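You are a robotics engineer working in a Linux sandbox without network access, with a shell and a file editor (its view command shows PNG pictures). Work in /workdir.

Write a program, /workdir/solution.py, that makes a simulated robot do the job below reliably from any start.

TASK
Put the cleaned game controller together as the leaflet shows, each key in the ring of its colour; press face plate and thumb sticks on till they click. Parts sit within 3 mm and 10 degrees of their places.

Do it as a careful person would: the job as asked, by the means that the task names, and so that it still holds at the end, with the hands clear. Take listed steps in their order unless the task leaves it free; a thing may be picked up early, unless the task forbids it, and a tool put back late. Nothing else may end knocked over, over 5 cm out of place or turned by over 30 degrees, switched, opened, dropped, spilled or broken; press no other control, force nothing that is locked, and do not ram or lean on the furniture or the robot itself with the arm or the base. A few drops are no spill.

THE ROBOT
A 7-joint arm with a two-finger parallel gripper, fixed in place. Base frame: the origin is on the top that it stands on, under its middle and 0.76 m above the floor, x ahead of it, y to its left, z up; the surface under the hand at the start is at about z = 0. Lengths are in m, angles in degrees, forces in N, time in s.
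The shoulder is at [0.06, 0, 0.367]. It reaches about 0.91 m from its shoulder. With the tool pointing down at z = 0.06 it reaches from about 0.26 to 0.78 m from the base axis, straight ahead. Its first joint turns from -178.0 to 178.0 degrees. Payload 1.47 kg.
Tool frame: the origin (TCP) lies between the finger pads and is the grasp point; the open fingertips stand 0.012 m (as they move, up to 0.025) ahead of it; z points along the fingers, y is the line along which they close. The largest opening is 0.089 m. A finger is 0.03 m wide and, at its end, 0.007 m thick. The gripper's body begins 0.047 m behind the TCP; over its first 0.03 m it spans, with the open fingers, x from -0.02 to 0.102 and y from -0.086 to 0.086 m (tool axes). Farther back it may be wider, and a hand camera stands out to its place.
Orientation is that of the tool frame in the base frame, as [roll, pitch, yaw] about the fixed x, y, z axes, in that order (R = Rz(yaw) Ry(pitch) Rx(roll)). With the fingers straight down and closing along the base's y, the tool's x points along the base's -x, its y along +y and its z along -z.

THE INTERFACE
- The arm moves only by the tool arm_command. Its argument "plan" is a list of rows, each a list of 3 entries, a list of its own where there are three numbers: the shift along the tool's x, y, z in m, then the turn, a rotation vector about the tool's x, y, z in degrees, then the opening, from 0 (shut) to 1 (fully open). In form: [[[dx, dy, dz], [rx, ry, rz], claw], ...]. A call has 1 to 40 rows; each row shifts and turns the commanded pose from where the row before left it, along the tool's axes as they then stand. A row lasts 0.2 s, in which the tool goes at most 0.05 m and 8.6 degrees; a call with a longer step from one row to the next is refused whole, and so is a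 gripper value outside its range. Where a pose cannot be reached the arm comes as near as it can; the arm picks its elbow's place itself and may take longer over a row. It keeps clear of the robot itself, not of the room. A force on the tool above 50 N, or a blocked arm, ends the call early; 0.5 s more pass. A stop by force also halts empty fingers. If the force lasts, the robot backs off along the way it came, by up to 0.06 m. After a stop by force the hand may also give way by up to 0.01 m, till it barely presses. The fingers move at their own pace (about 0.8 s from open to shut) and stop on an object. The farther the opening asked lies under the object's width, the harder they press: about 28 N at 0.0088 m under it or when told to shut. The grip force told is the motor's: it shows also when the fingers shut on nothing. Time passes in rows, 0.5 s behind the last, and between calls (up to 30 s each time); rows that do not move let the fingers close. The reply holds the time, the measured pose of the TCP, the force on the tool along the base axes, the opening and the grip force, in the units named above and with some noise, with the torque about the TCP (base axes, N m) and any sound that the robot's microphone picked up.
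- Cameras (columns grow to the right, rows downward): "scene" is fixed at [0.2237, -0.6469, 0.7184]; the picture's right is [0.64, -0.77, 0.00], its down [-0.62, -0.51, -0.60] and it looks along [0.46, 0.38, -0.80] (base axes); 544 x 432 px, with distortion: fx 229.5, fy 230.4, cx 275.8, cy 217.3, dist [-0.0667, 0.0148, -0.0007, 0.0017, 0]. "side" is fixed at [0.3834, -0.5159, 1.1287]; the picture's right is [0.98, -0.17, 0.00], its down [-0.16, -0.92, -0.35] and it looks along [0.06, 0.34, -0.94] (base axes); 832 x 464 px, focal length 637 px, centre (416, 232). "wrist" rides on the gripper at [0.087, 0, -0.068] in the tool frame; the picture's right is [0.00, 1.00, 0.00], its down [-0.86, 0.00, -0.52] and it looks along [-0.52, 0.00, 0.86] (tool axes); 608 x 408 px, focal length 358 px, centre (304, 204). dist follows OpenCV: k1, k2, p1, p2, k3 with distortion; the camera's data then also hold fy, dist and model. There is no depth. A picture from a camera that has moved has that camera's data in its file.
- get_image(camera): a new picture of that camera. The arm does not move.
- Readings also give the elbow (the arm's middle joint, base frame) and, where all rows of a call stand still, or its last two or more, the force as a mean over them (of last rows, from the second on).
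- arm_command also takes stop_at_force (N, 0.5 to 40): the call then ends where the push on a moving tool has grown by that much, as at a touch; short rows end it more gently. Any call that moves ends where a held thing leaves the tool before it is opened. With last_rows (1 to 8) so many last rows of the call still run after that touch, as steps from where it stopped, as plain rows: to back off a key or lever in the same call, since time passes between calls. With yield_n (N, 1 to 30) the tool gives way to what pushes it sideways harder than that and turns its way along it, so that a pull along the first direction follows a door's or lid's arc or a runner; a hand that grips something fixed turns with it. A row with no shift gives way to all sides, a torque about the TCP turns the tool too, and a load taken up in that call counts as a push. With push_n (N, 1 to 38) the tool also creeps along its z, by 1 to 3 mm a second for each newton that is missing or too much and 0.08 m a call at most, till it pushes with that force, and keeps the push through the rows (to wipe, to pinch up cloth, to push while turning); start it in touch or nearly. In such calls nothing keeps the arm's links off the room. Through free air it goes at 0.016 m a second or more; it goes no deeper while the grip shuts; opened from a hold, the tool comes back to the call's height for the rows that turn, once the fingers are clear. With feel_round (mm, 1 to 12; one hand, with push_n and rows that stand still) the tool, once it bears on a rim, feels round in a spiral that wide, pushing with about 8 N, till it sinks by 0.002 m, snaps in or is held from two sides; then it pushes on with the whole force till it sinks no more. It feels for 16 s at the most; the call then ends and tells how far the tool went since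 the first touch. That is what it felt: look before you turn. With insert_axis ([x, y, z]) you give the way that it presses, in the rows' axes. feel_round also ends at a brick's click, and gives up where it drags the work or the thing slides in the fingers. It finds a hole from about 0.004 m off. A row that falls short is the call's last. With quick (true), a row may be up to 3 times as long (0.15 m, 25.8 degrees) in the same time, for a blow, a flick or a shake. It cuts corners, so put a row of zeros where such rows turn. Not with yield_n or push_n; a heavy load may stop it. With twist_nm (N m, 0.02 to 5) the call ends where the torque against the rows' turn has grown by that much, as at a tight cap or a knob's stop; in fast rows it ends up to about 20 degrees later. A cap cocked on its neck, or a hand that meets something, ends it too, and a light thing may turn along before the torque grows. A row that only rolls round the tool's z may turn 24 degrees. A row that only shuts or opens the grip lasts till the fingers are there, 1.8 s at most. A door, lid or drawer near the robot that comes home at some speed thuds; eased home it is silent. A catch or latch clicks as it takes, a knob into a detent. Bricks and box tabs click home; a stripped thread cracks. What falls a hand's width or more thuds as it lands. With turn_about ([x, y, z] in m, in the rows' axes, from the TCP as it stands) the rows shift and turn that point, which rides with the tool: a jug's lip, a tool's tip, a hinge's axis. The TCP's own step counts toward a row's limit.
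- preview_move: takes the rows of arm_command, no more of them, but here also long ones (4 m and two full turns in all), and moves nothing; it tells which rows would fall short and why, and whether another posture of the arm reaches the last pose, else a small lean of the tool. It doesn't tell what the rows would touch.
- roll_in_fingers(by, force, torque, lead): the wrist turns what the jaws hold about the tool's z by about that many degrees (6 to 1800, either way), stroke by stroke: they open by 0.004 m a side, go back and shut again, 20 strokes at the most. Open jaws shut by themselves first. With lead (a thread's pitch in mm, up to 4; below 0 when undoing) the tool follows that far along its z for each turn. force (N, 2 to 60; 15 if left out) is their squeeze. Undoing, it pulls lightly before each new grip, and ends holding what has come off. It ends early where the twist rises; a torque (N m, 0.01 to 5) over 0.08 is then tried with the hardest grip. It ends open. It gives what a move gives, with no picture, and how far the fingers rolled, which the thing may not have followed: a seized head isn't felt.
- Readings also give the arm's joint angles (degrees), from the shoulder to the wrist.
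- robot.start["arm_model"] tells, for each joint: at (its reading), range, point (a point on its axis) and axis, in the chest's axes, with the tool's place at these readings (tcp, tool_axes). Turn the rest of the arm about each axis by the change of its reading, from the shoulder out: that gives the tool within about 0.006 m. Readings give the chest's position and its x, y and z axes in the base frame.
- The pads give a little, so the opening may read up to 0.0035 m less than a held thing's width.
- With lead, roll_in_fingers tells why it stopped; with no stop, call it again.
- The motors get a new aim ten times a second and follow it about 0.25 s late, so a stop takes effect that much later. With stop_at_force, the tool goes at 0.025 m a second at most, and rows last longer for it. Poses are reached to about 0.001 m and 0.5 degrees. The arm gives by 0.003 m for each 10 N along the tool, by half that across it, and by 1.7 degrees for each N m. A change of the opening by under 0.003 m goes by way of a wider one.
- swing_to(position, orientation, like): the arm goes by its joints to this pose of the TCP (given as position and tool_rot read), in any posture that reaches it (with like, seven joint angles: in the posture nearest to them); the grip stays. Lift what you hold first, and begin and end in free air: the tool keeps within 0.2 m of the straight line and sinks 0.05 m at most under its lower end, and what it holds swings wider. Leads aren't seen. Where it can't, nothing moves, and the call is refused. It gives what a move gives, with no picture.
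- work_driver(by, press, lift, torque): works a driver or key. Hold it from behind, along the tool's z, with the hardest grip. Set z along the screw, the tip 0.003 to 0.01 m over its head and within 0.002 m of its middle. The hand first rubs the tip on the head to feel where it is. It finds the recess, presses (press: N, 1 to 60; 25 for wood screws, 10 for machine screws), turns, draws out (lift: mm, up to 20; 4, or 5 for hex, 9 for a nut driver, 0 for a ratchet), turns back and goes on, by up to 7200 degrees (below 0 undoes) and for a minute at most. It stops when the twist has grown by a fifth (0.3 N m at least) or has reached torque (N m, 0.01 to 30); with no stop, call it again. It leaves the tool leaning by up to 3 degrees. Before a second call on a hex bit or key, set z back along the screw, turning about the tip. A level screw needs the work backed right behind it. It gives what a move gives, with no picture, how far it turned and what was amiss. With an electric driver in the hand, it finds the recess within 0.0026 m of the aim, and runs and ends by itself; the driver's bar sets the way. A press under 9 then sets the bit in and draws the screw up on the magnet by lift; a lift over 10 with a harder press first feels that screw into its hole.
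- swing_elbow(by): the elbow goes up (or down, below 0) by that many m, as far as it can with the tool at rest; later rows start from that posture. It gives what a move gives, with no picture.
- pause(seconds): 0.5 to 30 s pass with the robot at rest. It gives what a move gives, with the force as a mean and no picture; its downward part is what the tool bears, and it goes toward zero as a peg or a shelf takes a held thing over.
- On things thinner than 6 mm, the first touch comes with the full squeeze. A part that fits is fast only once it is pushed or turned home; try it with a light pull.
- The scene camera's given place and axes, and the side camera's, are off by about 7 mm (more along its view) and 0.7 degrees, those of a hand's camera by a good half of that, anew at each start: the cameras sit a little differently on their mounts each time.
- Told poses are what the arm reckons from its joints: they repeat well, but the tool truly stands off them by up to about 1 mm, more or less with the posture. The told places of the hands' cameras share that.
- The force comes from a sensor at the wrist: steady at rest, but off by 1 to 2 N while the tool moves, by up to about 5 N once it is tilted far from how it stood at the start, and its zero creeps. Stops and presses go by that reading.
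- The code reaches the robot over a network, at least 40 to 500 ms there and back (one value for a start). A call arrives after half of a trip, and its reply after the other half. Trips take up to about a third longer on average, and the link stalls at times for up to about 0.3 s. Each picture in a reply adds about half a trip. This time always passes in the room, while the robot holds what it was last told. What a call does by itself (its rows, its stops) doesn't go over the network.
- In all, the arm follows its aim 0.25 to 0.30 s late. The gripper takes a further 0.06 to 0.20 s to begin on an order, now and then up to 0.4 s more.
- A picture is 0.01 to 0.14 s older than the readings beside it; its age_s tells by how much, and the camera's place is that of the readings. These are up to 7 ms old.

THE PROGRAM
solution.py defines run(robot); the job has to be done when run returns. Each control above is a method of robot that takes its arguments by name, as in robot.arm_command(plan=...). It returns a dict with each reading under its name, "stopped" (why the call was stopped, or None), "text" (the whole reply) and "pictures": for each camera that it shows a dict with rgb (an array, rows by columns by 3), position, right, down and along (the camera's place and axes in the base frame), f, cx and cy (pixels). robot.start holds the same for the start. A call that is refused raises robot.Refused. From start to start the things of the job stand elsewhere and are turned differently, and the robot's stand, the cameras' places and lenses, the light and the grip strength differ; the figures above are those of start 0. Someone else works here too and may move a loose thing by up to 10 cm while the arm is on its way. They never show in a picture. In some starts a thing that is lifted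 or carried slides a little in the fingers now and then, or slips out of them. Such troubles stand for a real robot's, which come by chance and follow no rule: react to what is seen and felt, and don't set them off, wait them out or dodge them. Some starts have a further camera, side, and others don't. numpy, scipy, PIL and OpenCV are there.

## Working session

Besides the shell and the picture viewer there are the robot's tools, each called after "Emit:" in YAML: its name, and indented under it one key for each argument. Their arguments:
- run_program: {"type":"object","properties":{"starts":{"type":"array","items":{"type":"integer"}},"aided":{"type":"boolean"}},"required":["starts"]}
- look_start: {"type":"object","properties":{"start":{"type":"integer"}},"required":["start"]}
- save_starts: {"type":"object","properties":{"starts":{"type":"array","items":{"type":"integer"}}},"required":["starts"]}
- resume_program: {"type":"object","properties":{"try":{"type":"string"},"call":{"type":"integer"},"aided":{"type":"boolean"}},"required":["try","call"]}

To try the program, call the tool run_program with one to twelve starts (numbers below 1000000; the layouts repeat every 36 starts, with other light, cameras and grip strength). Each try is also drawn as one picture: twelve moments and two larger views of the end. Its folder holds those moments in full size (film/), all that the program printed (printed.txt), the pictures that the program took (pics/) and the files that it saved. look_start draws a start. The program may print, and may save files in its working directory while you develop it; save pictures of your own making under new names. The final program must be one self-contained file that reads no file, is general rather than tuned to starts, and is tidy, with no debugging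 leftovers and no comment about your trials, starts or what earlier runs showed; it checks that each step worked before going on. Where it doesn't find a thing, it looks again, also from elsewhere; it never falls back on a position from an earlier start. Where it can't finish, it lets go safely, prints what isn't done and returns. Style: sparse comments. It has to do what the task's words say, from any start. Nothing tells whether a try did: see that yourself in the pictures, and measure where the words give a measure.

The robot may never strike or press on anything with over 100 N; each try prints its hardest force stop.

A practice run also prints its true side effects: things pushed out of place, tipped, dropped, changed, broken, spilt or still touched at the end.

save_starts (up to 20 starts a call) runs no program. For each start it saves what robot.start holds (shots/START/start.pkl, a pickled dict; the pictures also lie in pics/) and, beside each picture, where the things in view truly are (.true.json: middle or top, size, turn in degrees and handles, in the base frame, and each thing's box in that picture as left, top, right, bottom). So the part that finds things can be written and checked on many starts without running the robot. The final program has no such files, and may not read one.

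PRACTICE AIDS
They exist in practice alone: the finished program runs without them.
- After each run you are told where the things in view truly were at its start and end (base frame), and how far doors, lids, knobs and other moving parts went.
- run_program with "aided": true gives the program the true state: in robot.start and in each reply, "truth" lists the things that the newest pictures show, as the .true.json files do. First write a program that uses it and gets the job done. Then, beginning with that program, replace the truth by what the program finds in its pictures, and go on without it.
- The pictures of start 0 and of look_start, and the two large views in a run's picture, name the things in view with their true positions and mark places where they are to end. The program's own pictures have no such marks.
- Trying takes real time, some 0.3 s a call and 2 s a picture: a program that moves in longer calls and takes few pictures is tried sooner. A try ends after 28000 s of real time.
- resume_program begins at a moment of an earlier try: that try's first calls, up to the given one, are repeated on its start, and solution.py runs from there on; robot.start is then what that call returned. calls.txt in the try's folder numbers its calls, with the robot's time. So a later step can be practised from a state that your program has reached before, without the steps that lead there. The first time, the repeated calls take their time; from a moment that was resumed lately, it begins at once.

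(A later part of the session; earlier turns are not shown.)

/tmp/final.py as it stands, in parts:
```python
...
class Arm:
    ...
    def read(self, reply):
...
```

```bash
cd /workdir && sed -n 778,880p /tmp/final.py
```

```text
class Battery(Kind):
    """The battery, whose top is told from its underside by the print."""

    def righted(self, T, pictures):
        grid = np.dstack(np.meshgrid(np.arange(-15, 15, 0.5), np.arange(-7, 7, 0.5), self.half))
        for side in (T, T @ OVERTURN):
            faces = [sample(p.rgb[..., 0], p.project(apply(side, grid))) + 8 for p in pictures
                     if side[:3, 2] @ unit(p.eye - side[:3, 3]) > 0.6]
            ink = [np.percentile(1 - f / cv2.morphologyEx(f, cv2.MORPH_CLOSE, np.ones((7, 7))), 96) for f in faces]
            if ink:
                return side if max(ink) > 0.17 else side @ OVERTURN
        return T


class Plate(Kind):
    """The face plate, which is told by its top alone."""

    edges = PLATE_FACE.edges

    @staticmethod
    def slope(colours):
        return Face.slope(colours.min(2, keepdims=True))

    def in_hand(self, held, picture):
        slides = sorted(itertools.product((0, 4, -4, 8, -8), (0, 4, -4), (0, 6, -6, 12, -12)), key=norm)
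        starts = [picture.tool @ nudged(held, (x, 0, z), (0, pitch, 0)) for x, z, pitch in slides]
        seen, share = best_fit(self, starts, [picture], (3, 0.2, 3, 0.15, 5, 0.3), (12, 9, 6, 4, 3, 2, 1.5, 1.5), (),
                               picture.tool[:3, :3])
        return (inv(picture.tool) @ seen, True) if share > 0.6 else (held, False)


KEYS = [Kind(f"{colour} key", [lathe((4.2, 0), (5.4, 1.2), (5.4, 17.4), (3.6, 19.8), (1.0, 20.5))], tint, contrast, 0,
             [(0, 0), (0, 90)], [(pose(9.3 * UP), 0, 8.1, 10.8), (pose(10.25 * UP, (90, 0, 0)), 1, 1, 20.5)])
        for colour, tint, contrast in (("blue", (-0.36, 0.5), 0.28), ("red", (0.86, -0.09), 0.5),
                                       ("yellow", (0.17, -1.07), 0.5), ("green", (-0.64, -0.53), 0.5))]
BATTERY = Battery("battery", [block(17.9, 9.9, 13)], (0.41, -0.84), 0.45, 180, [(0, 0), (90, 90), (0, 90)],
                  [(pose(7.1 * UP, 90 * UP), 9.9, 5.9, 35.8), (pose(7.1 * UP), 17.9, 5.9, 19.8)], rectangle(17.9, 9.9))
MOTOR = Kind("motor", [lathe((6.8, 0), (8, 1.2), (8, 11.8), (6.9, 13))], (-0.03, 0), 0.13, 0, [(0, 0), (0, 90)],
             [(pose(6.5 * UP), 0, 5.3, 16), (pose(6.5 * UP, (90, 0, 0)), 4.8, 4.8, 13)], circle(6.9))
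CROSS_KEY = Kind("cross key", [block(13.2, 4.45, 20), block(4.45, 13.2, 20)], (-0.04, 0.1), 0.24, 90,
                 [(0, 0), (0, 90), (45, 90)],
                 [(pose(10.6 * UP), 4.45, 9.4, 26.4), (pose(10.6 * UP, 45 * UP), 6.2, 9.4, 25)], plus(13.2, 4.45))
STICK = Kind("thumb stick", [lathe((4.55, 0), (4.55, 17)), lathe((9.4, 17), (9.4, 24.2), (8.8, 24.9))], (-0.04, 0.1),
             0.24, 0, [(0, 0), (0, 90), (0, 74.5), (0, 180)],
             [(pose(20.6 * UP), 0, 3.6, 18.8), (pose(6 * UP), 0, 6, 9.1)])
PLATE = Plate("face plate", [prism(OUTLINE, 0, PLATE_THICK)], (0, 0.01), 0, 360, [(0, 0)],
              [(pose((0, 13.5, 4.5), turn * UP), 12, 4.5, 58.2) for turn in (0, 180)])
PLATE.solid = skin(OUTLINE, -PLATE.half, PLATE.half, 3)
KINDS = [*KEYS, BATTERY, MOTOR, CROSS_KEY, STICK]


class Part:
    def __init__(self, kind, T, share, sure=False):
        self.kind, self.pose, self.share, self.sure = kind, T, share, sure
        self.centre = T[:3, 3]
        self.pieces = [apply(T, p) for p in kind.pieces]


def tint_of(rgb, white):
    logs = np.log(rgb + 8) - np.log(white + 8)
    return logs[..., ::2] - logs[..., 1:2]


def standing_out(picture, bench, covers):
    """How much each pixel differs from the bare rack, mat or bench top; nothing where these are covered."""
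    size = picture.f / picture.eye[2]
    smooth = cv2.GaussianBlur(picture.rgb, (0, 0), 0.7 * size)
    rack, mat = (picture.mask([apply(bench, skin(*box, 30))]) for box in ((RACK, 0, RACK_TOP), (MAT, -MAT_TOP, 0)))
    holes = picture.mask([apply(bench, level(circle(6, c), RACK_TOP)) for c in RACK_HOLES])
    searched = ~picture.fingers & ~picture.mask(covers, 2) & in_the_open(bench, picture.ground(0))
    contrast = np.ones(mat.shape)
    for surface in (rack & ~holes, mat & (holes | ~rack), ~mat):
        if (surface & searched).any():
            alone = np.where((surface & searched)[..., None], smooth, np.median(smooth[surface & searched], 0))
            around = np.float32(cv2.medianBlur(np.uint8(alone), 2 * int(32 * size) + 1))
            shade = np.abs(np.log((smooth[..., 1] + 8) / (around[..., 1] + 8)))
            differs = norm(tint_of(smooth, around)) + 0.3 * shade.clip(0, 0.5)
            contrast = np.where(cv2.dilate(np.uint8(surface), np.ones((5, 5))), np.minimum(contrast, differs), contrast)
    return contrast * searched


def spots(picture, contrast):
    """The middles of the patches that stand out and have edges on several sides."""
    size = picture.f / picture.eye[2]
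    contrast = cv2.morphologyEx(np.float32(contrast), cv2.MORPH_OPEN, np.ones((int(4 * size),) * 2))
    contrast = cv2.GaussianBlur(contrast, (0, 0), 3 * size)
    any_way, one_way = (cv2.GaussianBlur(field, (0, 0), 7 * size) for field in (norm(picture.field), picture.field))
    edged = any_way - norm(one_way)
    peaks = (contrast == cv2.dilate(contrast, np.ones((int(12 * size),) * 2))) & (contrast > 0.06) & (edged > 0.05)
    return np.argwhere(peaks)[:, ::-1]


def doubled(normals):
    return np.c_[normals[:, 0] ** 2 - normals[:, 1] ** 2, 2 * normals.prod(1)]


def guesses(kind, rests, picture, pixel, floor, white):
    """For each rest, the pose near a pixel that best matches the picture's edges and colours."""
    cell = picture.f / norm(picture.on_level(pixel, floor) - picture.eye)
    reach, half = int(10 + 0.5 * kind.radius), int(1.4 * kind.radius)
    steps = np.arange(-half - reach, half + reach + 1) * cell
    patch = sample(cv2.blur(picture.rgb, (int(cell / 2) * 2 + 1,) * 2), np.dstack(np.meshgrid(steps, steps)) + pixel)
```

```bash
cd /workdir && sed -n 1140,1480p /tmp/final.py
```

```text
        return plan


# ---------------------------------------------------------------- the job

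SURVEY = [(190, 40), (240, -170), (20, -170), (-140, 10)]
WIDER_SURVEY = [(140, 0), (340, -150), (120, -240), (-90, -130), (-230, 40), (-80, 120), (120, 200), (420, -230)]
PLATE_STAGES = [(-182, 0), (60, -170), (200, -170), (180, 7)]
PLATE_SURVEY = [(-70, -110), (-60, 0), (-170, -100), (-290, 0), (-220, 90), (-80, 110), (80, 110),
                (110, -90), (320, -130), (130, -270)]
STAGES = [(0, -68), (130, 0), (170, 0), (0, 85), (80, -160), (180, -160),
          *((x, -94) for x in (-90, -30, 30, 80, 140, 200))]  # at the mat's edge a finger can dip below the part
AIMS = [(0, 0), (0, 0), (1.3, 0), (-1.3, 0), (0, 1.2), (0, -1.2)]
SLIDES = sorted(itertools.product((0, -1.5, 1.5), repeat=3), key=norm)


class Seat:
    """A part's place in the shell, with the heights of its foot where it enters, is let go and is home."""

    def __init__(self, kind, spot, entry, release, home, hidden_to):
        self.kind, self.spot, self.entry, self.release, self.home = kind, spot, entry, release, home
        self.clicks, self.slope = kind in (PLATE, STICK), kind.slope
        self.sunk = hidden_to - home - kind.half

    def at(self, foot):
        return pose((*self.spot, foot + self.kind.half))

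    def edges(self, T, picture):
        """The part's edges that stand clear of the seat."""
        points, normals = self.kind.edges(T, picture)
        showing = apply(inv(T), points)[:, 2] > self.sunk + 2
        return points[showing], normals[showing]

    def has_caught(self, part, shell):
        error = min((offset(shell @ self.at(self.home) @ like, part.pose) for like in self.kind.likes), key=norm)
        entered = self.home + error[2] < self.entry - 2
        return part.kind is self.kind and entered and norm(error[:2]) < 2.5 and norm(error[3:]) < 12

    def is_filled(self, shell, picture, white):
        home = shell @ self.at(self.home)
        seen = fit(self, home, [picture], (1, 1, 0.1, 0.1, 0.1, 2), (3, 2, 1.5, 1.5))[0]
        error = offset(home, seen)
        showing = picture.mask([apply(seen, np.maximum(p, (-np.inf, -np.inf, self.sunk))) for p in self.kind.pieces])
        off_colour = self.kind.off_colour(tint_of(np.median(picture.rgb[showing], 0), white)) if showing.any() else 1
        in_place = norm(error[:3]) < 1.7 and abs(error[5]) < 7
        return in_place and support(self, seen, [picture]) > 0.36 and off_colour < 0.25


def seats_for(ring_tints):
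    """The seats in the leaflet's order, each key in the ring of its colour."""
    keys = min(itertools.permutations(KEYS), key=lambda keys: sum(map(Kind.off_colour, keys, ring_tints)))
    return [Seat(BATTERY, BAY, BOARD, 8.0, 4.2, BOARD), *(Seat(MOTOR, well, BOARD, 12.0, 4.3, BOARD) for well in WELLS),
            Seat(CROSS_KEY, CROSS, 17.6, BOARD, BOARD, 17.6),
            *(Seat(key, ring, 17.7, BOARD, BOARD, 17.7) for key, ring in zip(keys, RINGS)),
            Seat(PLATE, (0, 0), 32.5, RIM, RIM, RIM),
            *(Seat(STICK, post, 31.0, 17.4, 17.4, RIM + PLATE_THICK) for post in POSTS)]


class Load:
    """The part in the fingers, with its pose in the tool's frame and where it was taken."""

    def __init__(self, kind, width, held, source):
        self.kind, self.width, self.held, self.source = kind, width, held, source

    def boxes(self):
        points = apply(self.held, self.kind.solid)
        slices = np.round(points[:, 0] / 12)
        return [np.c_[p.min(0), p.max(0)].ravel() for p in (points[slices == k] for k in np.unique(slices))]


class Job:
    def __init__(self, robot):
        self.robot, self.arm = robot, Arm(robot)
        self.mount = CAMERA_MOUNT
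        self.bench = self.shell = self.white = self.overview = self.load = self.lost = None
        self.seats, self.filled, self.done, self.loose, self.failed_grasps = [], [], [], [], []
        self.clicks_before = self.searches = 0

    # ------------------------------------------------------------ getting about

    def seated(self):
        return [Part(seat.kind, self.shell @ seat.at(seat.home), 1.0) for seat in self.filled]

    def closed(self):
        return any(seat.kind is PLATE for seat in self.filled)

    def safe_height(self):
        """The height that clears any loose part, and the posts or the sticks on them."""
        return 57.0 if self.closed() else 39.0

    def room(self, without=None, floor=0.0):
        things = [(apply(self.shell, SHELL_SOLID), 0.3)]
        things += [(apply(p.pose, p.kind.solid), 0.7) for p in self.seated()]
        things += [(apply(p.pose, p.kind.solid), 1.5) for p in self.loose if p is not without]
        return Room(self.bench, things, floor, self.failed_grasps)

    def load_boxes(self):
        return self.load.boxes() if self.load else []

    def above(self, tool, margin=None):
        """The tool raised till the hand and its load are at the height for travel, where the load has room to sag."""
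        margin = margin or 10 + (0.13 * self.load.kind.radius if self.load else 0)
        boxes = np.vstack([hand_boxes(self.arm.opening), *self.load_boxes()])
        return nudged(tool, max(0, self.safe_height() + margin - apply(tool, corners(boxes))[:, 2].min()) * UP)

    def rise(self, margin=None):
        tool, high = self.arm.tool, self.above(self.arm.tool, margin)
        if high[2, 3] > tool[2, 3]:
            low = nudged(tool, min(14, high[2, 3] - tool[2, 3]) * UP)
            self.arm.follow(line(tool, low, 4) + line(low, high, 12))

    def lift(self):
        """Raises the load, by way of a step aside if something overhangs it."""
        room, high, boxes = self.room(floor=self.safe_height()), self.above(self.arm.tool), self.load.boxes()

        def gap(shift):
            return min(7, room.clearance(nudged(high, shift), self.arm.opening, boxes))

        if gap(0) < 2:
            shifts = [way * toward(angle) for way in (0, 15, 30, 45, 60) for angle in range(0, 360, 45)]
            self.rise(margin=4)
            self.arm.straight(nudged(self.arm.tool, max(shifts, key=gap)), 5, stop_at_force=4)
        self.rise()

    def travel(self, goal):
        room = self.room(floor=self.safe_height())
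        for posture, wide in itertools.product(postures_for(self.arm, goal, room)[0][:12:4], (False, True)):
            path = route(self.arm, posture, room, self.load_boxes(), wide)
            try:
                for joints in path or ():
                    self.arm.swing(joints)
            except self.robot.Refused:
                continue
            if path:
                return
        raise NoWay("no clear way for the hand")

    def easiest(self, options, room):
        """Of the (cost, pose) options, cheapest first, the pose that is best once the posture counts too."""
        least, best = np.inf, None
        for cost, T in options:
            if cost >= least:
                break
            postures, strain = postures_for(self.arm, T, room)
            for joints in postures[:1]:
                cost += 3 * max(0, strain - 10) + 0.05 * abs(joints[6] - self.arm.joints[6])
                least, best = (cost, T) if cost < least else (least, best)
        if best is None:
            raise NoWay("no free pose for the hand")
        return best

    # ------------------------------------------------------------ looking

    def picture(self):
        data = self.robot.get_image(camera="wrist")["pictures"]["wrist"]
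        return Picture(data, self.arm.tool, self.arm.opening, self.mount)

    def look(self, target, distance, heading=None, tilt=OVERHEAD, unlike=()):
        """Takes a picture of the target from the free pose nearest to the wished one, and unlike other pictures."""
        room = self.room(floor=self.safe_height())
        wish = heading_of(self.arm.tool) if heading is None else heading
        options = []
        for turn, lean in itertools.product(range(-180, 180, 20), (0, 15, 30, 45, -15)):
            tool = tool_pose((0, 0, 0), wish + turn, max(tilt - lean, -25))
            camera = tool @ self.mount
            for extra, aside in itertools.product((0, 40, 90), (0, 0.3, -0.3)):
                eye = target - camera[:3, :3] @ (aside, 0, 1) * (distance + extra)
                alike = max([0] + [0.4 - norm(unit(eye - target) - unit(p.eye - target)) for p in unlike])
                cost = abs(turn) * (0.2 if heading is None else 2) + 2 * abs(lean) + extra + 300 * abs(aside)
                options.append((cost + 2000 * alike, tool, eye))

        def free_options():
            for cost, tool, eye in sorted(options, key=lambda option: option[0]):
                T = nudged(tool, eye - apply(tool, self.mount[:3, 3]))
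                if (room.large.query(np.linspace(eye, target, 12)[:-2])[0].min() > 14
                        and min(room.clearance(T, FULL_OPEN), room.clearance(T, 15) + 5) > 10):
                    yield cost, T

        self.travel(self.easiest(free_options(), room))
        if self.arm.asked < FULL_OPEN:
            self.arm.grip(FULL_OPEN)
        return self.picture()

    def find_bench(self):
        pictures = list(self.robot.start["pictures"].values())
        for last_joint in (None, 0, 120, -120):
            if last_joint is not None:
                self.arm.swing(np.r_[self.arm.joints[:6], last_joint])
                pictures += self.robot.get_image(camera="wrist")["pictures"].values()
            mat, match = find_mat(pictures)
            if match > 0.2:
                self.bench = self.shell = mat @ pose((0, -6, 0))
                return
        raise Trouble("the mat is not in sight")

    def find_shell(self):
        for spot in ((0, 0), (60, -60), (-80, -20), (150, 0)):
            picture = self.look(apply(self.bench, (*spot, 0)), 280, tilt=20)
            shell, share = best_fit(SHELL, shell_guesses(picture), [picture], (9, 9, 6, 0.5, 0.5, 4))
            if share > 0.5:
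                self.shell = pose(shell[:3, 3] * (1, 1, 0) + MAT_TOP * UP, (0, 0, bearing(shell[:3, 0])))
                return
        raise Trouble("the shell is not in sight")

    def calibrate(self):
        """Finds how the camera sits on the hand, and the rings' colours, from views of the shell all round."""
        turns = [(70, 230, OVERHEAD), (80, 160, 0), (150, 160, 0), (220, 160, 0), (290, 160, 0), (290, 190, 25)]
        views, colours = [], []
        loops = [(RIM_POINTS + INNER_RIM) / 2] + [circle(6.7, ring) for ring in RINGS]
        for turn, distance, tilt in turns if self.arm.joints[6] > 0 else turns[::-1]:
            picture = self.look(apply(self.shell, RIM * UP), distance, azimuth(self.shell) + turn, tilt)
            seen, share = best_fit(SHELL, shell_guesses(picture), [picture], (20, 20, 20, 5, 5, 5),
                                   (8, 6, 4, 3, 2, 1.5, 1.5))
            if share > 0.6:
                views.append((picture.tool, inv(seen) @ picture.camera))
                colours.append([picture.colours(apply(seen, level(loop, RIM))) for loop in loops])
        if len(views) < 4:
            raise Trouble("the shell is not seen well enough to calibrate the camera")

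        def unpack(x):
            return CAMERA_MOUNT @ pose(x[:3], x[3:6]), nudged(self.shell, x[6:9], (0, 0, x[9]))

        def misfit(x):
            mount, shell = unpack(x)
            errors = [offset(tool @ mount, shell @ camera) / np.repeat([0.3, 0.1], 3) for tool, camera in views]
            return np.concatenate(errors + [x[:3] / 5, x[3:6], [x[8] / 0.7]])

        self.mount, self.shell = unpack(least_squares(misfit, np.zeros(10), loss="soft_l1").x)
        self.white, *rings = (np.median(np.vstack(samples), 0) for samples in zip(*colours))
        self.bench, self.seats = self.shell, seats_for(tint_of(np.array(rings), self.white))

    def follow_shell(self, picture):
        """Notes how the shell has slid in its jig; once the plate is on, that is what shows."""
        closed = self.closed()
        face, lift = (PLATE, pose((RIM + PLATE.half) * UP)) if closed else (SHELL, np.eye(4))
        hide = [q for p in self.seated() if p.kind is STICK or not closed for q in p.pieces]
        if self.load:
            hide += [apply(picture.tool @ self.load.held, p) for p in self.load.kind.pieces]
        level_shell = nudged(self.shell, (self.bench[2, 3] - self.shell[2, 3]) * UP)
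        starts = [level_shell @ lift @ pose((x, y, 0), (0, 0, turn)) for x, y, turn in SLIDES]
        T, share = best_fit(face, starts, [picture], (2, 2, 0.4, 0.001, 0.001, 2), (4, 3, 2, 1.5, 1.5), hide)
        if share > 0.6:
            self.shell = T @ inv(lift)
        return share > 0.3

    def scan(self, point, distance, tilt=OVERHEAD):
        """Takes a picture in a search; each failed search shifts and turns the view."""
        if not self.searches:
            return self.look(point, distance, tilt=tilt)
        heading = azimuth(self.bench) + 180 + 100 * self.searches
        return self.look(point + 35 * toward(137 * self.searches), distance, heading, tilt)

    def find_plate(self):
        last_seen = [p.centre for p in self.loose if p.kind is PLATE]
        self.loose = [p for p in self.loose if p.kind is not PLATE]
        for point in last_seen + [apply(self.bench, (*spot, 0)) for spot in PLATE_STAGES + PLATE_SURVEY]:
            with contextlib.suppress(NoWay):
                plate = plate_in(self.scan(point, 240, 25), self.bench, self.white)
                if plate:
                    self.loose.append(plate)
                    self.searches = 0
                    return plate
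        self.searches += 1
        raise Trouble("the face plate is not in sight")

    def covers(self):
        plates = [p for p in self.loose if p.kind is PLATE]
        return [*(apply(self.bench, q) for q in (*FURNISHINGS, *JIG, SCALE)), *ROBOT_BASE,
                apply(self.shell, prism(OUTLINE, 0, RIM)), *(q for p in self.seated() + plates for q in p.pieces)]

    def survey(self, spot):
        """Notes the parts round a spot."""
        picture = self.scan(apply(self.bench, (*spot, 0)), 300)
        for part in recognise([picture], self.bench, self.white, self.covers()):
            twins = [p for p in self.loose if norm(p.centre - part.centre) < 12 and p.kind is not PLATE]
            if all(not p.sure and p.share < part.share for p in twins):
                self.loose = [p for p in self.loose if p not in twins] + [part]

    def inspect(self, point):
        """Looks closely from two sides, notes what lies round the point and gives the parts that are sure."""
        pictures = [self.look(point, 150, tilt=25)]
        pictures.append(self.look(point, 140, tilt=-5, unlike=pictures))
        known = [p for p in self.loose if p.sure and p.kind is not PLATE and norm((p.centre - point)[:2]) < 45]
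        found = recognise(pictures, self.bench, self.white, self.covers(), lambda p: norm((p - point)[:2]) < 65, known)
        found = [Part(p.kind, p.kind.righted(likelier_way_round(p, known, self.bench), pictures), p.share,
                      sure=p.share > (0.29 if self.searches else 0.36)) for p in found]
        self.loose = [p for p in self.loose if p.kind is PLATE or norm((p.centre - point)[:2]) > 45
                      and all(norm(p.centre - q.centre) > 12 for q in found)] + found
        return [p for p in found if p.sure]

    def locate(self, kind):
        if kind is PLATE:
            return self.find_plate()
        here = apply(inv(self.bench), self.arm.tool[:3, 3])[:2]
        for spot in [None, tuple(here)] + sorted(SURVEY, key=lambda spot: norm(spot - here)) + WIDER_SURVEY:
            if spot:
                with contextlib.suppress(NoWay):
                    self.survey(spot)
            for lead in sorted((p for p in self.loose if p.kind is kind), key=lambda p: -p.share):
                with contextlib.suppress(NoWay):
                    found = [p for p in self.inspect(lead.centre) if p.kind is kind]
                    if found:
                        self.searches = 0
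                        return min(found, key=lambda p: norm(p.centre - lead.centre))
        self.searches += 1
        self.lost = kind
        raise Trouble(f"no {kind.name} is in sight")

    def look_over_shell(self):
        return self.look(apply(self.shell, RIM * UP), 240)

    def find_fallen(self, kind):
        """Looks for a lost part on the shell, where that differs from how it last looked."""
        self.arm.grip(FULL_OPEN)
        self.travel(self.overview.tool)
        picture, z = self.picture(), MAT_TOP + RIM + PLATE_THICK * self.closed()
        if kind is PLATE:
            return plate_in(picture, self.bench, self.white)
        differs = difference(picture, self.overview, z)
        differs *= picture.mask([apply(self.shell, prism(rectangle(100, 65), 0, 30))])
        for point in changes(picture, differs, z)[:3]:
            pictures = [self.scan(point, 150, 25)]
            for _ in range(2):
                pictures.append(self.look(point, 150, tilt=0, unlike=pictures))
            part = tumbled(kind, pictures, picture.eye, point, self.white)
            if part and part.share > 0.3 and np.median(differs[picture.mask(part.pieces)]) > 0.13:
                self.follow_shell(pictures[0])
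                self.searches = 0
                return part

    def sits(self, seat):
        """Whether two of up to four views show the seat's part at home."""
        pictures, votes = [], 0
        while votes < 2 and len(pictures) - votes < 3:
            pictures.append(self.look(apply(self.shell, (*seat.spot, RIM)), 170 if seat.kind is PLATE else 150, tilt=0,
                                      unlike=pictures) if pictures else self.look_over_shell())
            self.follow_shell(pictures[-1])
            votes += seat.is_filled(self.shell, pictures[-1], self.white)
        if votes == 2:
            self.overview = pictures[0]
        return votes == 2
```

```bash
cd /workdir && sed -n 1480,1800p /tmp/final.py
```

```text
        return votes == 2

    # ------------------------------------------------------------ handling

    def pick(self, part, plan):
        arm, kind, source = self.arm, part.kind, plan.source
        roomy = self.room(part).clearance(source @ plan.tool, plan.width + WIDE_GAP) > 0.5
        self.failed_grasps.append(source @ plan.tool)
        arm.grip(plan.width + (WIDE_GAP if roomy else NARROW_GAP))
        self.travel(self.above(source @ plan.tool))
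        self.loose.remove(part)
        picture = self.picture()
        seen = fit(kind, source, [picture], (2, 2, 0.05, 0.05, 0.05, 3 if kind.period else 0.05))[0]
        if support(kind, seen, [picture]) < 0.2 or norm(offset(source, seen)[:3]) > 3:
            raise Trouble(f"the {kind.name} is no longer where it was seen")
        self.loose.append(part)
        grasp = seen @ plan.tool
        near = nudged(grasp, 22 * UP)
        if arm.follow(line(arm.tool, near, 5) + line(near, nudged(grasp, -0.5 * UP), 2), stop_at_force=5):
            if arm.tool[2, 3] > grasp[2, 3] + np.clip(0.25 * plan.span, 1, 2.5):
                raise Trouble(f"the fingers met something beside the {kind.name}")
        elif arm.tool[2, 3] > grasp[2, 3] + 0.6:
            arm.straight(grasp, 0.5, stop_at_force=4)
        arm.grip(max(0, plan.width - 9))
        if not -3.5 < arm.opening - plan.width < 2.5:
            raise Trouble(f"the fingers missed the {kind.name}")
        held = inv(plan.tool)
        self.load = Load(kind, plan.width, nudged(held, offset(held, inv(arm.tool) @ seen)[:3] * (1, 0, 1)), seen)
        self.loose.remove(part)
        self.failed_grasps, self.lost = [], None
        self.lift()

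    def let_go(self):
        self.arm.grip(max(self.arm.opening, self.load.width if self.load else 0) + NARROW_GAP)
        self.load = None
        self.rise()

    def stages(self, kind):
        """Free places to set a part down, each with a cost, the best first."""
        taken = cKDTree(np.vstack([ROBOT_BASE[0] * (1, 1, 0)] + [apply(p.pose, p.kind.solid) for p in self.loose]))
        stages = []
        for spot in apply(self.bench, level(np.array(PLATE_STAGES if kind is PLATE else STAGES), 0)):
            stage = pose((*spot[:2], ground_at(self.bench, spot)), bearing(self.bench[:3, 0]) * UP)
            free = taken.query(apply(stage @ kind.rests[0], kind.solid))[0].min()
            if free > 10:
                cramped = max(0, 30 - free) + 0.1 * max(0, 400 - norm(spot))
                stages.append((stage, cramped + 0.02 * norm(spot - self.shell[:3, 3])))
        return sorted(stages, key=lambda option: option[1])

    def set_down(self, goal):
        tool = goal @ inv(self.load.held)
        self.travel(self.above(tool))
        near = nudged(tool, 10 * UP)
        self.arm.follow(line(self.arm.tool, near, 4) + line(near, nudged(tool, -6 * UP), 1), stop_at_force=4)
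        self.loose.append(Part(self.load.kind, goal, 1.0, True))
        self.let_go()

    def restage(self, part):
        """Stands a part up at a free place, or else lays it there so that it can be stood up later."""
        kind, room, stages = part.kind, self.room(part), self.stages(part.kind)
        carry = Carry(self.arm, kind, part.pose, ANY_HOLDS, room)
        upright = [(stage @ kind.rests[0], cost) for stage, cost in stages]
        plan = carry.to(upright, room)
        least = plan.cost if plan else np.inf
        sides = [rest for rest in kind.rests if 45 < lean_of(rest) < 135 and lean_of(part.pose) > 45]
        for tries, (turn, (stage, cost)) in enumerate(itertools.product((-90, 180, -135, -45, 135, 0, 90), stages[:3])):
            if not sides or least < 120 + 20 * tries:
                break
            between = stage @ pose(turn=turn * UP) @ sides[0]
            onward = [goal for goal in upright if norm(offset(goal[0], between)[:3]) > 45]
            first = carry.to([(between, cost)], room)
            second = first and Carry(self.arm, kind, between, ANY_HOLDS, room).to(onward, room)
            if second and first.cost + second.cost < least:
                least, plan = first.cost + second.cost, first
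        anyhow = [(stage @ pose(turn=turn * UP) @ kind.grounded(inv(self.bench) @ part.pose), cost)
                  for stage, cost in stages[:3] for turn in range(0, 360, 180 if kind is PLATE else 45)]
        if least > 200:
            plan = min(filter(None, (plan, carry.to(anyhow, room))), key=lambda plan: plan.cost, default=None)
        if plan:
            self.pick(part, plan)
            self.set_down(plan.goal)
        self.failed_grasps = []
        return plan is not None

    def insert(self, seat, local):
        """Lowers the load into its seat; where it lands on the edge, circles a little, then looks and aims anew."""
        arm, load = self.arm, self.load
        gripped = load.held
        inside = max(seat.entry - 3.5, seat.release + 0.5) if seat.kind is not PLATE else seat.entry - 8

        def foot():
            return apply(inv(self.shell) @ arm.tool @ load.held, -load.kind.half * UP)[2]

        self.travel(self.above(self.shell @ local @ inv(load.held)))
        for aim in AIMS:
            picture = self.picture()
            load.held, sure = load.kind.in_hand(gripped, picture)
            if not sure:
                raise Trouble(f"the {load.kind.name} has slid in the fingers")
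            if not self.follow_shell(picture) and load.kind is not PLATE:
                raise Trouble("the shell is no longer in its jig")
            tool = self.shell @ local @ inv(load.held) @ pose((*aim, 0))
            arm.straight(nudged(tool, (seat.entry + 4 - seat.release) * UP), 5, stop_at_force=5)
            arm.straight(nudged(tool, -3 * UP), 1, stop_at_force=4)
            for radius in (0.7, 1.2):
                if foot() > inside:
                    middle = nudged(tool, (arm.tool[2, 3] - tool[2, 3]) * UP)
                    arm.push(4, [nudged(middle, radius * toward(a)) for a in range(0, 361, 45)] + [middle] * 3)
            entered = foot() <= inside
            if entered and seat.clicks and not self.clicked():
                with contextlib.suppress(Trouble):
                    self.press_home((7, 11, 15))
                entered = foot() < seat.home + 5.5
            if entered or self.clicked():
                return
            self.rise()
        raise Trouble(f"the {load.kind.name} does not go into its place")

    def clicked(self):
        return self.arm.clicks > self.clicks_before

    def press_home(self, forces):
        """Pushes down ever harder till something clicks, and then on to the stop."""
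        clicks = self.arm.clicks
        for force in forces:
            self.arm.push(force, [self.arm.tool] * 10)
            if self.arm.clicks > clicks:
                self.arm.push(force, [self.arm.tool] * 10)
                break

    def touch(self, top, room, shift=(0, 0, 0)):
        """Sets the shut fingertips on a point, so that they also have room to go on by the shift."""
        poses = [tool_pose(top, heading) @ pose((aside, 0, -tip_reach(0) - 2))
                 for heading in range(0, 360, 15) for aside in (0, 8, -8)]
        gaps = [min(room.clearance(T, 0), room.clearance(nudged(T, shift), 0), 3) for T in poses]
        options = [(norm((T[:3, 3] - top)[:2]) - 20 * gap, T) for gap, T in zip(gaps, poses) if gap > 0]
        tool = self.easiest(sorted(options, key=lambda option: option[0]), room)
        self.arm.grip(0)
        if self.arm.opening > 3:
            raise Trouble("something is between the fingers")
        self.travel(self.above(nudged(tool, 12 * UP)))
        self.arm.straight(nudged(tool, -5 * UP), 1.5, stop_at_force=4)

    def press(self, seat, forces):
        """Presses on the seat's part with shut fingers."""
        spot = (0, 25) if seat.kind is PLATE else seat.spot
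        self.touch(apply(self.shell, (*spot, seat.home + 2 * seat.kind.half)), self.room())
        self.press_home(forces)
        self.rise()

    def drag(self, part):
        """Slides a part that no hold fits, under the shut fingertips, to the freest place near it."""
        room, body = self.room(part), apply(part.pose, part.kind.solid)
        top = body[body[:, 2] > body[:, 2].max() - 1].mean(0)
        obstacles = cKDTree(room.points.T[room.points[2] > body[:, 2].min() + 2])

        def crowding(shift):
            gaps = [obstacles.query(body + k * shift)[0] for k in (0.25, 0.5, 0.75, 1)]
            return np.mean(1 / (gaps[-1] + 2)) + np.mean(np.array(gaps) < 1.3)

        shifts = sorted((way * toward(angle) for way in (9, 16, 24) for angle in range(0, 360, 15)), key=crowding)
        for shift in shifts[:20]:
            with contextlib.suppress(NoWay):
                self.touch(top, room, shift)
                self.arm.push(3, line(self.arm.tool, nudged(self.arm.tool, shift), 1.5))
                return self.rise()

    def recover(self):
        """Gets the hand up and empty; a load goes to a free place, or else back where it was taken."""
        load = self.load
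        if not load or self.arm.opening < load.width - 4:
            self.load, self.lost = None, load.kind if load else self.lost
            return self.let_go()
        self.rise()
        room = self.room()
        for stage, _ in self.stages(load.kind):
            tools = [stage @ load.kind.rests[0] @ like @ inv(load.held) for like in load.kind.likes]
            free = [(0, T) for T in filter(workable, tools)
                    if room.clearance(nudged(T, 2 * UP), load.width + NARROW_GAP) > 1.5]
            with contextlib.suppress(NoWay):
                return self.set_down(self.easiest(free, room) @ load.held)
        self.set_down(load.source)

    def clear_shell(self):
        """Takes a lost part off the shell, unless it has dropped into a seat of its own."""
        self.loose = [p for p in self.loose if p.kind is not self.lost or norm(p.centre - self.shell[:3, 3]) > 120]
        part = self.find_fallen(self.lost)
        if part:
            seats = [s for s in self.seats if s not in self.filled and s.has_caught(part, self.shell)]
            self.filled += seats
            self.loose += [] if seats else [part]
            if not seats and not self.restage(part):
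                self.drag(part)
                raise Trouble(f"the fingers cannot get at the {part.kind.name} on the shell")
        self.lost = None

    def fetch(self, seat):
        """Takes up a part for the seat, after moving it or its neighbours if need be; gives its pose in the shell."""
        kind = seat.kind
        for moved in range(5):
            part = self.locate(kind)
            carry = Carry(self.arm, kind, part.pose, STRAIGHT_HOLDS, self.room(part))
            plan = lean_of(part.pose) < 3 and carry.to([(self.shell @ seat.at(seat.release), 0)], self.room())
            if plan and (plan.cost < 70 or moved):
                self.pick(part, plan)
                return inv(self.shell) @ plan.goal
            neighbours = [p for p in self.loose if p is not part and norm(p.centre - part.centre) < kind.radius + 45]
            if not self.restage(part) and not any(self.restage(p) for p in neighbours) and not plan:
                self.drag(part)
                break
        raise Trouble(f"the fingers cannot get at the {kind.name}")

    def fill(self, seat):
        def silent():
            return seat.clicks and seat not in self.done and not self.clicked()

        if self.lost:
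            self.clear_shell()
        if seat not in self.filled:
            if seat.kind is PLATE:
                self.review(self.seats[:-3])
            local, self.clicks_before = self.fetch(seat), self.arm.clicks
            self.insert(seat, local)
            self.filled.append(seat)
            self.let_go()
        if silent():
            self.press(seat, (15, 20, 25))
        if not self.sits(seat):
            self.press(seat, (18 if seat.clicks else 8,))
            if not self.sits(seat):
                self.filled.remove(seat)
                self.lost = seat.kind
                self.done = [other for other in self.done if other is not seat]
                raise Trouble(f"the {seat.kind.name} is not in its place")
        if silent():
            print(f"The {seat.kind.name} looks home, but no click was heard.")
        self.done.append(seat)

    def review(self, seats):
        """Looks over the seats again and sees to any that is in doubt."""
        picture = self.look(apply(self.shell, RIM * UP), 210, tilt=10)
        self.follow_shell(picture)
        for seat in [seat for seat in seats if not seat.is_filled(self.shell, picture, self.white)]:
            self.persist(self.fill, seat)

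    def persist(self, step, *details):
        """Does a step, and again after any trouble."""
        for attempt in range(8):
            try:
                if attempt:
                    self.recover()
                return step(*details)
            except (Trouble, self.robot.Refused) as trouble:
                reason = trouble
        raise GivenUp(reason)

    def prepare(self):
        self.find_bench()
        self.find_shell()
        self.calibrate()
        self.overview = self.look_over_shell()
        self.find_plate()
        for spot in SURVEY[::-1]:
            self.survey(spot)

    def assemble(self):
        self.persist(self.prepare)
        for seat in self.seats:
            self.persist(self.fill, seat)
        self.persist(self.review, self.seats[-3:])
        self.persist(self.look, apply(self.bench, (110, 0, 0)), 320)

    def give_up(self, reason):
        with contextlib.suppress(Trouble, self.robot.Refused):
            self.recover()
        with contextlib.suppress(Trouble, self.robot.Refused):
            self.let_go()
        missing = [seat.kind.name for seat in self.seats if seat not in self.done]
        print(f"Stopped: {reason}. Not in place: {', '.join(missing) or 'nothing' if self.seats else 'all parts'}.")


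def run(robot):
    job = Job(robot)
    try:
        job.assemble()
    except GivenUp as reason:
        job.give_up(reason)
```

```bash
cd /workdir && cp /tmp/final.py solution.py && cp /tmp/final.py dev/final_v1.py && python -c "import ast;ast.parse(open('solution.py').read())" && grep -n "note(\|open(\|pickle\|truth" solution.py; wc solution.py
```

```text
579:def in_the_open(bench, points):
848:    searched = ~picture.fingers & ~picture.mask(covers, 2) & in_the_open(bench, picture.ground(0))
 1766 11134 90034 solution.py
```

Emit:
run_program:
  starts: [347,348,349,350,351,352,353,354,355,356,357,358]

```text
start 347: the program ran to its end; ended at 687 s after 350 calls; force stops 0; side effects: none; picture: runs/059_start347/film.png
truly, at the start (base frame, m): rumble motor middle [0.555, -0.208, 0.013], turned -45.0 degrees; rumble motor middle [0.6, -0.315, 0.013], turned 89.0 degrees; orange battery middle [0.619, -0.426, 0.007], turned -62.0 degrees; yellow push key middle [0.322, -0.356, 0.01], turned -137.0 degrees; red push key middle [0.39, -0.418, 0.01], turned 107.0 degrees; green push key middle [0.563, -0.358, 0.016], turned 117.0 degrees; blue push key middle [0.603, -0.376, 0.005], turned -135.0 degrees; cross key middle [0.67, -0.235, 0.016], turned -45.0 degrees; face plate middle [0.348, 0.062, 0.011], turned 119.0 degrees; thumb stick middle [0.637, -0.207, 0.018], turned -60.0 degrees; thumb stick middle [0.68, -0.19, 0.018], turned -106.0 degrees; controller shell middle [0.455, -0.117, 0.022], turned -45.0 degrees; blue work mat middle [0.46, -0.113, 0.008], turned -45.0 degrees; measuring jug middle [0.622, 0.057, 0.073], turned -35.0 degrees
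truly, at the end (base frame, m): 
truly, parts that move: right bench drawer slides from 0 (shut) to 310 (open) mm: 0 at the start, 0 to 0 on the way, 0 at the end; kitchen scale tare button slides from 0 (shut) to 2 (open) mm: -0 at the start, -0 to -0 on the way, -0 at the end; left bench drawer slides from 0 (shut) to 310 (open) mm: 0 at the start, 0 to 0 on the way, 0 at the end

start 348: the program ran to its end; ended at 729 s after 392 calls; force stops 0; side effects: none; picture: runs/059_start348/film.png
truly, at the start (base frame, m): 
truly, at the end (base frame, m): rumble motor middle [0.391, -0.092, 0.017], turned -171.0 degrees; rumble motor middle [0.478, -0.181, 0.017], turned -146.0 degrees; orange battery middle [0.473, -0.099, 0.017], turned 134.0 degrees; yellow push key middle [0.513, -0.129, 0.028], turned -7.0 degrees; red push key middle [0.513, -0.148, 0.028], turned -166.0 degrees; green push key middle [0.494, -0.148, 0.028], turned -34.0 degrees; blue push key middle [0.494, -0.129, 0.028], turned -67.0 degrees; cross key middle [0.433, -0.068, 0.028], turned -46.0 degrees; face plate middle [0.455, -0.117, 0.029], turned -45.0 degrees; thumb stick middle [0.468, -0.131, 0.036], turned 68.0 degrees; thumb stick middle [0.441, -0.104, 0.036], turned -29.0 degrees; controller shell middle [0.455, -0.117, 0.022], turned -45.0 degrees; blue work mat middle [0.46, -0.113, 0.008], turned -45.0 degrees; measuring jug middle [0.622, 0.057, 0.073], turned -35.0 degrees; kitchen scale tare button middle [0.785, -0.217, 0.019], slid to -0.0 (shut 0.0, open 0.002); kitchen scale middle [0.808, -0.117, 0.009], turned -46.0 degrees
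truly, parts that move: right bench drawer slides from 0 (shut) to 310 (open) mm: 0 at the start, 0 to 0 on the way, 0 at the end; kitchen scale tare button slides from 0 (shut) to 2 (open) mm: -0 at the start, -0 to -0 on the way, -0 at the end

start 349: the program ran to its end; ended at 566 s after 313 calls; force stops 0; side effects: none; picture: runs/059_start349/film.png
truly, at the start (base frame, m): rumble motor middle [0.717, -0.148, 0.013], turned 41.0 degrees; rumble motor middle [0.423, -0.258, 0.007], turned 157.0 degrees; orange battery middle [0.576, -0.391, 0.007], turned -143.0 degrees; yellow push key middle [0.663, -0.264, 0.016], turned 155.0 degrees; red push key middle [0.482, -0.291, 0.01], turned 163.0 degrees; green push key middle [0.529, -0.382, 0.01], turned 168.0 degrees; blue push key middle [0.612, -0.317, 0.016], turned -156.0 degrees; cross key middle [0.705, -0.2, 0.016], turned -45.0 degrees; face plate middle [0.384, 0.072, 0.011], turned 38.0 degrees; thumb stick middle [0.647, -0.23, 0.018], turned -18.0 degrees; thumb stick middle [0.513, -0.314, 0.012], turned -7.0 degrees; controller shell middle [0.491, -0.082, 0.022], turned -45.0 degrees; blue work mat middle [0.495, -0.078, 0.008], turned -45.0 degrees
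truly, at the end (base frame, m): 
truly, parts that move: right bench drawer slides from 0 (shut) to 310 (open) mm: 0 at the start, 0 to 0 on the way, 0 at the end; kitchen scale tare button slides from 0 (shut) to 2 (open) mm: -0 at the start, -0 to -0 on the way, -0 at the end; left bench drawer slides from 0 (shut) to 310 (open) mm: 0 at the start, 0 to 0 on the way, 0 at the end

start 350: the program ran to its end; ended at 952 s after 500 calls; force stops 0; side effects: none; picture: runs/059_start350/film.png
truly, at the start (base frame, m): rumble motor middle [0.607, -0.253, 0.013], turned 62.0 degrees; rumble motor middle [0.627, -0.228, 0.013], turned 116.0 degrees; orange battery middle [0.661, -0.244, 0.013], turned 45.0 degrees; yellow push key middle [0.704, -0.218, 0.016], turned 56.0 degrees; red push key middle [0.413, -0.337, 0.01], turned 17.0 degrees; green push key middle [0.434, -0.28, 0.01], turned 99.0 degrees; blue push key middle [0.525, -0.391, 0.01], turned -61.0 degrees; cross key middle [0.641, -0.33, 0.013], turned 105.0 degrees; face plate middle [0.362, 0.047, 0.011], turned -45.0 degrees; thumb stick middle [0.738, -0.17, 0.018], turned 41.0 degrees; thumb stick middle [0.668, -0.166, 0.018], turned -45.0 degrees; controller shell middle [0.491, -0.082, 0.022], turned -45.0 degrees; blue work mat middle [0.495, -0.078, 0.008], turned -45.0 degrees
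truly, at the end (base frame, m): 
truly, parts that move: right bench drawer slides from 0 (shut) to 310 (open) mm: 0 at the start, 0 to 0 on the way, 0 at the end; kitchen scale tare button slides from 0 (shut) to 2 (open) mm: -0 at the start, -0 to -0 on the way, -0 at the end; left bench drawer slides from 0 (shut) to 310 (open) mm: 0 at the start, 0 to 0 on the way, 0 at the end

start 351: the program ran to its end; ended at 617 s after 346 calls; force stops 0; side effects: none; picture: runs/059_start351/film.png
truly, at the start (base frame, m): 
truly, at the end (base frame, m): 
truly, parts that move: right bench drawer slides from 0 (shut) to 310 (open) mm: 0 at the start, 0 to 0 on the way, 0 at the end; kitchen scale tare button slides from 0 (shut) to 2 (open) mm: -0 at the start, -0 to -0 on the way, -0 at the end; left bench drawer slides from 0 (shut) to 310 (open) mm: 0 at the start, 0 to 0 on the way, 0 at the end

start 352: the program ran to its end; ended at 637 s after 343 calls; force stops 0; side effects: none; picture: runs/059_start352/film.png
truly, at the start (base frame, m): rumble motor middle [0.484, -0.067, 0.013], turned -45.0 degrees; rumble motor middle [0.225, 0.075, 0.013], turned -24.0 degrees; orange battery middle [0.533, -0.222, 0.011], turned -86.0 degrees; yellow push key middle [0.523, -0.171, 0.016], turned 163.0 degrees; red push key middle [0.607, 0.082, 0.01], turned 117.0 degrees; green push key middle [0.493, -0.244, 0.01], turned 78.0 degrees; blue push key middle [0.444, -0.181, 0.016], turned 125.0 degrees; cross key middle [0.622, -0.093, 0.016], turned 98.0 degrees; face plate middle [0.256, 0.153, 0.011], turned -45.0 degrees; thumb stick middle [0.527, -0.025, 0.018], turned -45.0 degrees; thumb stick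 middle [0.496, -0.139, 0.018], turned 110.0 degrees
truly, at the end (base frame, m): 
truly, parts that move: kitchen scale tare button slides from 0 (shut) to 2 (open) mm: -0 at the start, -0 to -0 on the way, -0 at the end

start 353: the program ran to its end; ended at 813 s after 406 calls; force stops 0; side effects: none; picture: runs/059_start353/film.png
truly, at the start (base frame, m): 
truly, at the end (base frame, m): rumble motor middle [0.409, -0.182, 0.017], turned 53.0 degrees; rumble motor middle [0.322, -0.093, 0.017], turned -80.0 degrees; orange battery middle [0.404, -0.1, 0.017], turned -46.0 degrees; yellow push key middle [0.445, -0.13, 0.028], turned 61.0 degrees; red push key middle [0.445, -0.15, 0.028], turned 11.0 degrees; green push key middle [0.425, -0.149, 0.028], turned 59.0 degrees; blue push key middle [0.426, -0.13, 0.028], turned -106.0 degrees; cross key middle [0.365, -0.068, 0.028], turned 135.0 degrees; face plate middle [0.386, -0.118, 0.029], turned -46.0 degrees; thumb stick middle [0.373, -0.105, 0.036], turned -21.0 degrees; thumb stick middle [0.399, -0.132, 0.036], turned -93.0 degrees; controller shell middle [0.386, -0.118, 0.022], turned -46.0 degrees; blue work mat middle [0.389, -0.113, 0.008], turned -45.0 degrees; kitchen scale tare button middle [0.71, -0.216, 0.019], slid to -0.0 (shut 0.0, open 0.002); measuring jug middle [0.552, 0.057, 0.073], turned -35.0 degrees; kitchen scale middle [0.732, -0.117, 0.009], turned -45.0 degrees
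truly, parts that move: left bench drawer slides from 0 (shut) to 310 (open) mm: 0 at the start, 0 to 0 on the way, 0 at the end; right bench drawer slides from 0 (shut) to 310 (open) mm: 0 at the start, 0 to 0 on the way, 0 at the end; kitchen scale tare button slides from 0 (shut) to 2 (open) mm: -0 at the start, -0 to -0 on the way, -0 at the end

start 354: the program ran to its end; ended at 1004 s after 402 calls; force stops 0; side effects: none; picture: runs/059_start354/film.png
truly, at the start (base frame, m): rumble motor middle [0.37, -0.176, 0.007], turned -14.0 degrees; rumble motor middle [0.632, -0.226, 0.013], turned 127.0 degrees; orange battery middle [0.579, -0.291, 0.013], turned 131.0 degrees; yellow push key middle [0.641, -0.153, 0.016], turned 50.0 degrees; red push key middle [0.463, -0.24, 0.01], turned -76.0 degrees; green push key middle [0.677, -0.184, 0.016], turned 52.0 degrees; blue push key middle [0.658, -0.135, 0.016], turned 130.0 degrees; cross key middle [0.629, -0.333, 0.01], turned 33.0 degrees; face plate middle [0.327, 0.157, 0.011], turned 131.0 degrees; thumb stick middle [0.605, -0.201, 0.018], turned -21.0 degrees; thumb stick middle [0.485, -0.307, 0.012], turned -100.0 degrees; controller shell middle [0.455, -0.047, 0.022], turned -45.0 degrees; blue work mat middle [0.46, -0.042, 0.008], turned -45.0 degrees
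truly, at the end (base frame, m): rumble motor middle [0.478, -0.11, 0.017], turned 106.0 degrees; rumble motor middle [0.39, -0.022, 0.017], turned 138.0 degrees; orange battery middle [0.472, -0.028, 0.017], turned 136.0 degrees; yellow push key middle [0.513, -0.057, 0.028], turned -95.0 degrees; red push key middle [0.513, -0.076, 0.028], turned -85.0 degrees; green push key middle [0.721, -0.155, 0.012], turned 121.0 degrees; blue push key middle [0.494, -0.057, 0.028], turned 31.0 degrees; cross key middle [0.432, 0.003, 0.028], turned -45.0 degrees; face plate middle [0.327, 0.157, 0.011], turned 131.0 degrees; thumb stick middle [0.581, -0.147, 0.014], turned 20.0 degrees; thumb stick middle [0.485, -0.307, 0.012], turned -100.0 degrees; kitchen scale tare button middle [0.781, -0.146, 0.019], slid to -0.0 (shut 0.0, open 0.002); kitchen scale middle [0.803, -0.046, 0.009], turned -45.0 degrees; blue work mat middle [0.46, -0.042, 0.008], turned -45.0 degrees; controller shell middle [0.454, -0.046, 0.022], turned -45.0 degrees; measuring jug middle [0.622, 0.127, 0.073], turned -35.0 degrees
truly, parts that move: right bench drawer slides from 0 (shut) to 310 (open) mm: 0 at the start, 0 to 0 on the way, 0 at the end; kitchen scale tare button slides from 0 (shut) to 2 (open) mm: -0 at the start, -0 to -0 on the way, -0 at the end
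Stopped: the fingers cannot get at the green key. Not in place: green key, face plate, thumb stick, thumb stick.

start 355: the program ran to its end; ended at 837 s after 393 calls; force stops 0; side effects: none; picture: runs/059_start355/film.png
truly, at the start (base frame, m): 
truly, at the end (base frame, m): 
truly, parts that move: right bench drawer slides from 0 (shut) to 310 (open) mm: 0 at the start, 0 to 0 on the way, 0 at the end; kitchen scale tare button slides from 0 (shut) to 2 (open) mm: -0 at the start, -0 to -0 on the way, -0 at the end

start 356: the program ran to its end; ended at 634 s after 332 calls; force stops 0; side effects: none; picture: runs/059_start356/film.png
truly, at the start (base frame, m): 
truly, at the end (base frame, m): 
truly, parts that move: right bench drawer slides from 0 (shut) to 310 (open) mm: 0 at the start, 0 to 0 on the way, 0 at the end; kitchen scale tare button slides from 0 (shut) to 2 (open) mm: -0 at the start, -0 to -0 on the way, -0 at the end

start 357: the program ran to its end; ended at 752 s after 392 calls; force stops 0; side effects: none; picture: runs/059_start357/film.png
truly, at the start (base frame, m): 
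truly, at the end (base frame, m): 
truly, parts that move: kitchen scale tare button slides from 0 (shut) to 2 (open) mm: -0 at the start, -0 to -0 on the way, -0 at the end

start 358: the program ran to its end; ended at 739 s after 346 calls; force stops 0; side effects: none; picture: runs/059_start358/film.png
truly, at the start (base frame, m): rumble motor middle [0.532, -0.349, 0.007], turned 126.0 degrees; rumble motor middle [0.618, -0.349, 0.009], turned -37.0 degrees; orange battery middle [0.439, -0.375, 0.007], turned -13.0 degrees; yellow push key middle [0.632, -0.216, 0.016], turned -68.0 degrees; red push key middle [0.651, -0.292, 0.016], turned 54.0 degrees; green push key middle [0.571, -0.293, 0.016], turned -6.0 degrees; blue push key middle [0.651, -0.192, 0.016], turned -6.0 degrees; cross key middle [0.705, -0.2, 0.016], turned -45.0 degrees; face plate middle [0.362, 0.046, 0.011], turned -45.0 degrees; thumb stick middle [0.724, -0.157, 0.018], turned 28.0 degrees; thumb stick middle [0.668, -0.166, 0.018], turned -45.0 degrees
truly, at the end (base frame, m): 
truly, parts that move: right bench drawer slides from 0 (shut) to 310 (open) mm: 0 at the start, 0 to 0 on the way, 0 at the end; kitchen scale tare button slides from 0 (shut) to 2 (open) mm: -0 at the start, -0 to -0 on the way, -0 at the end
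```

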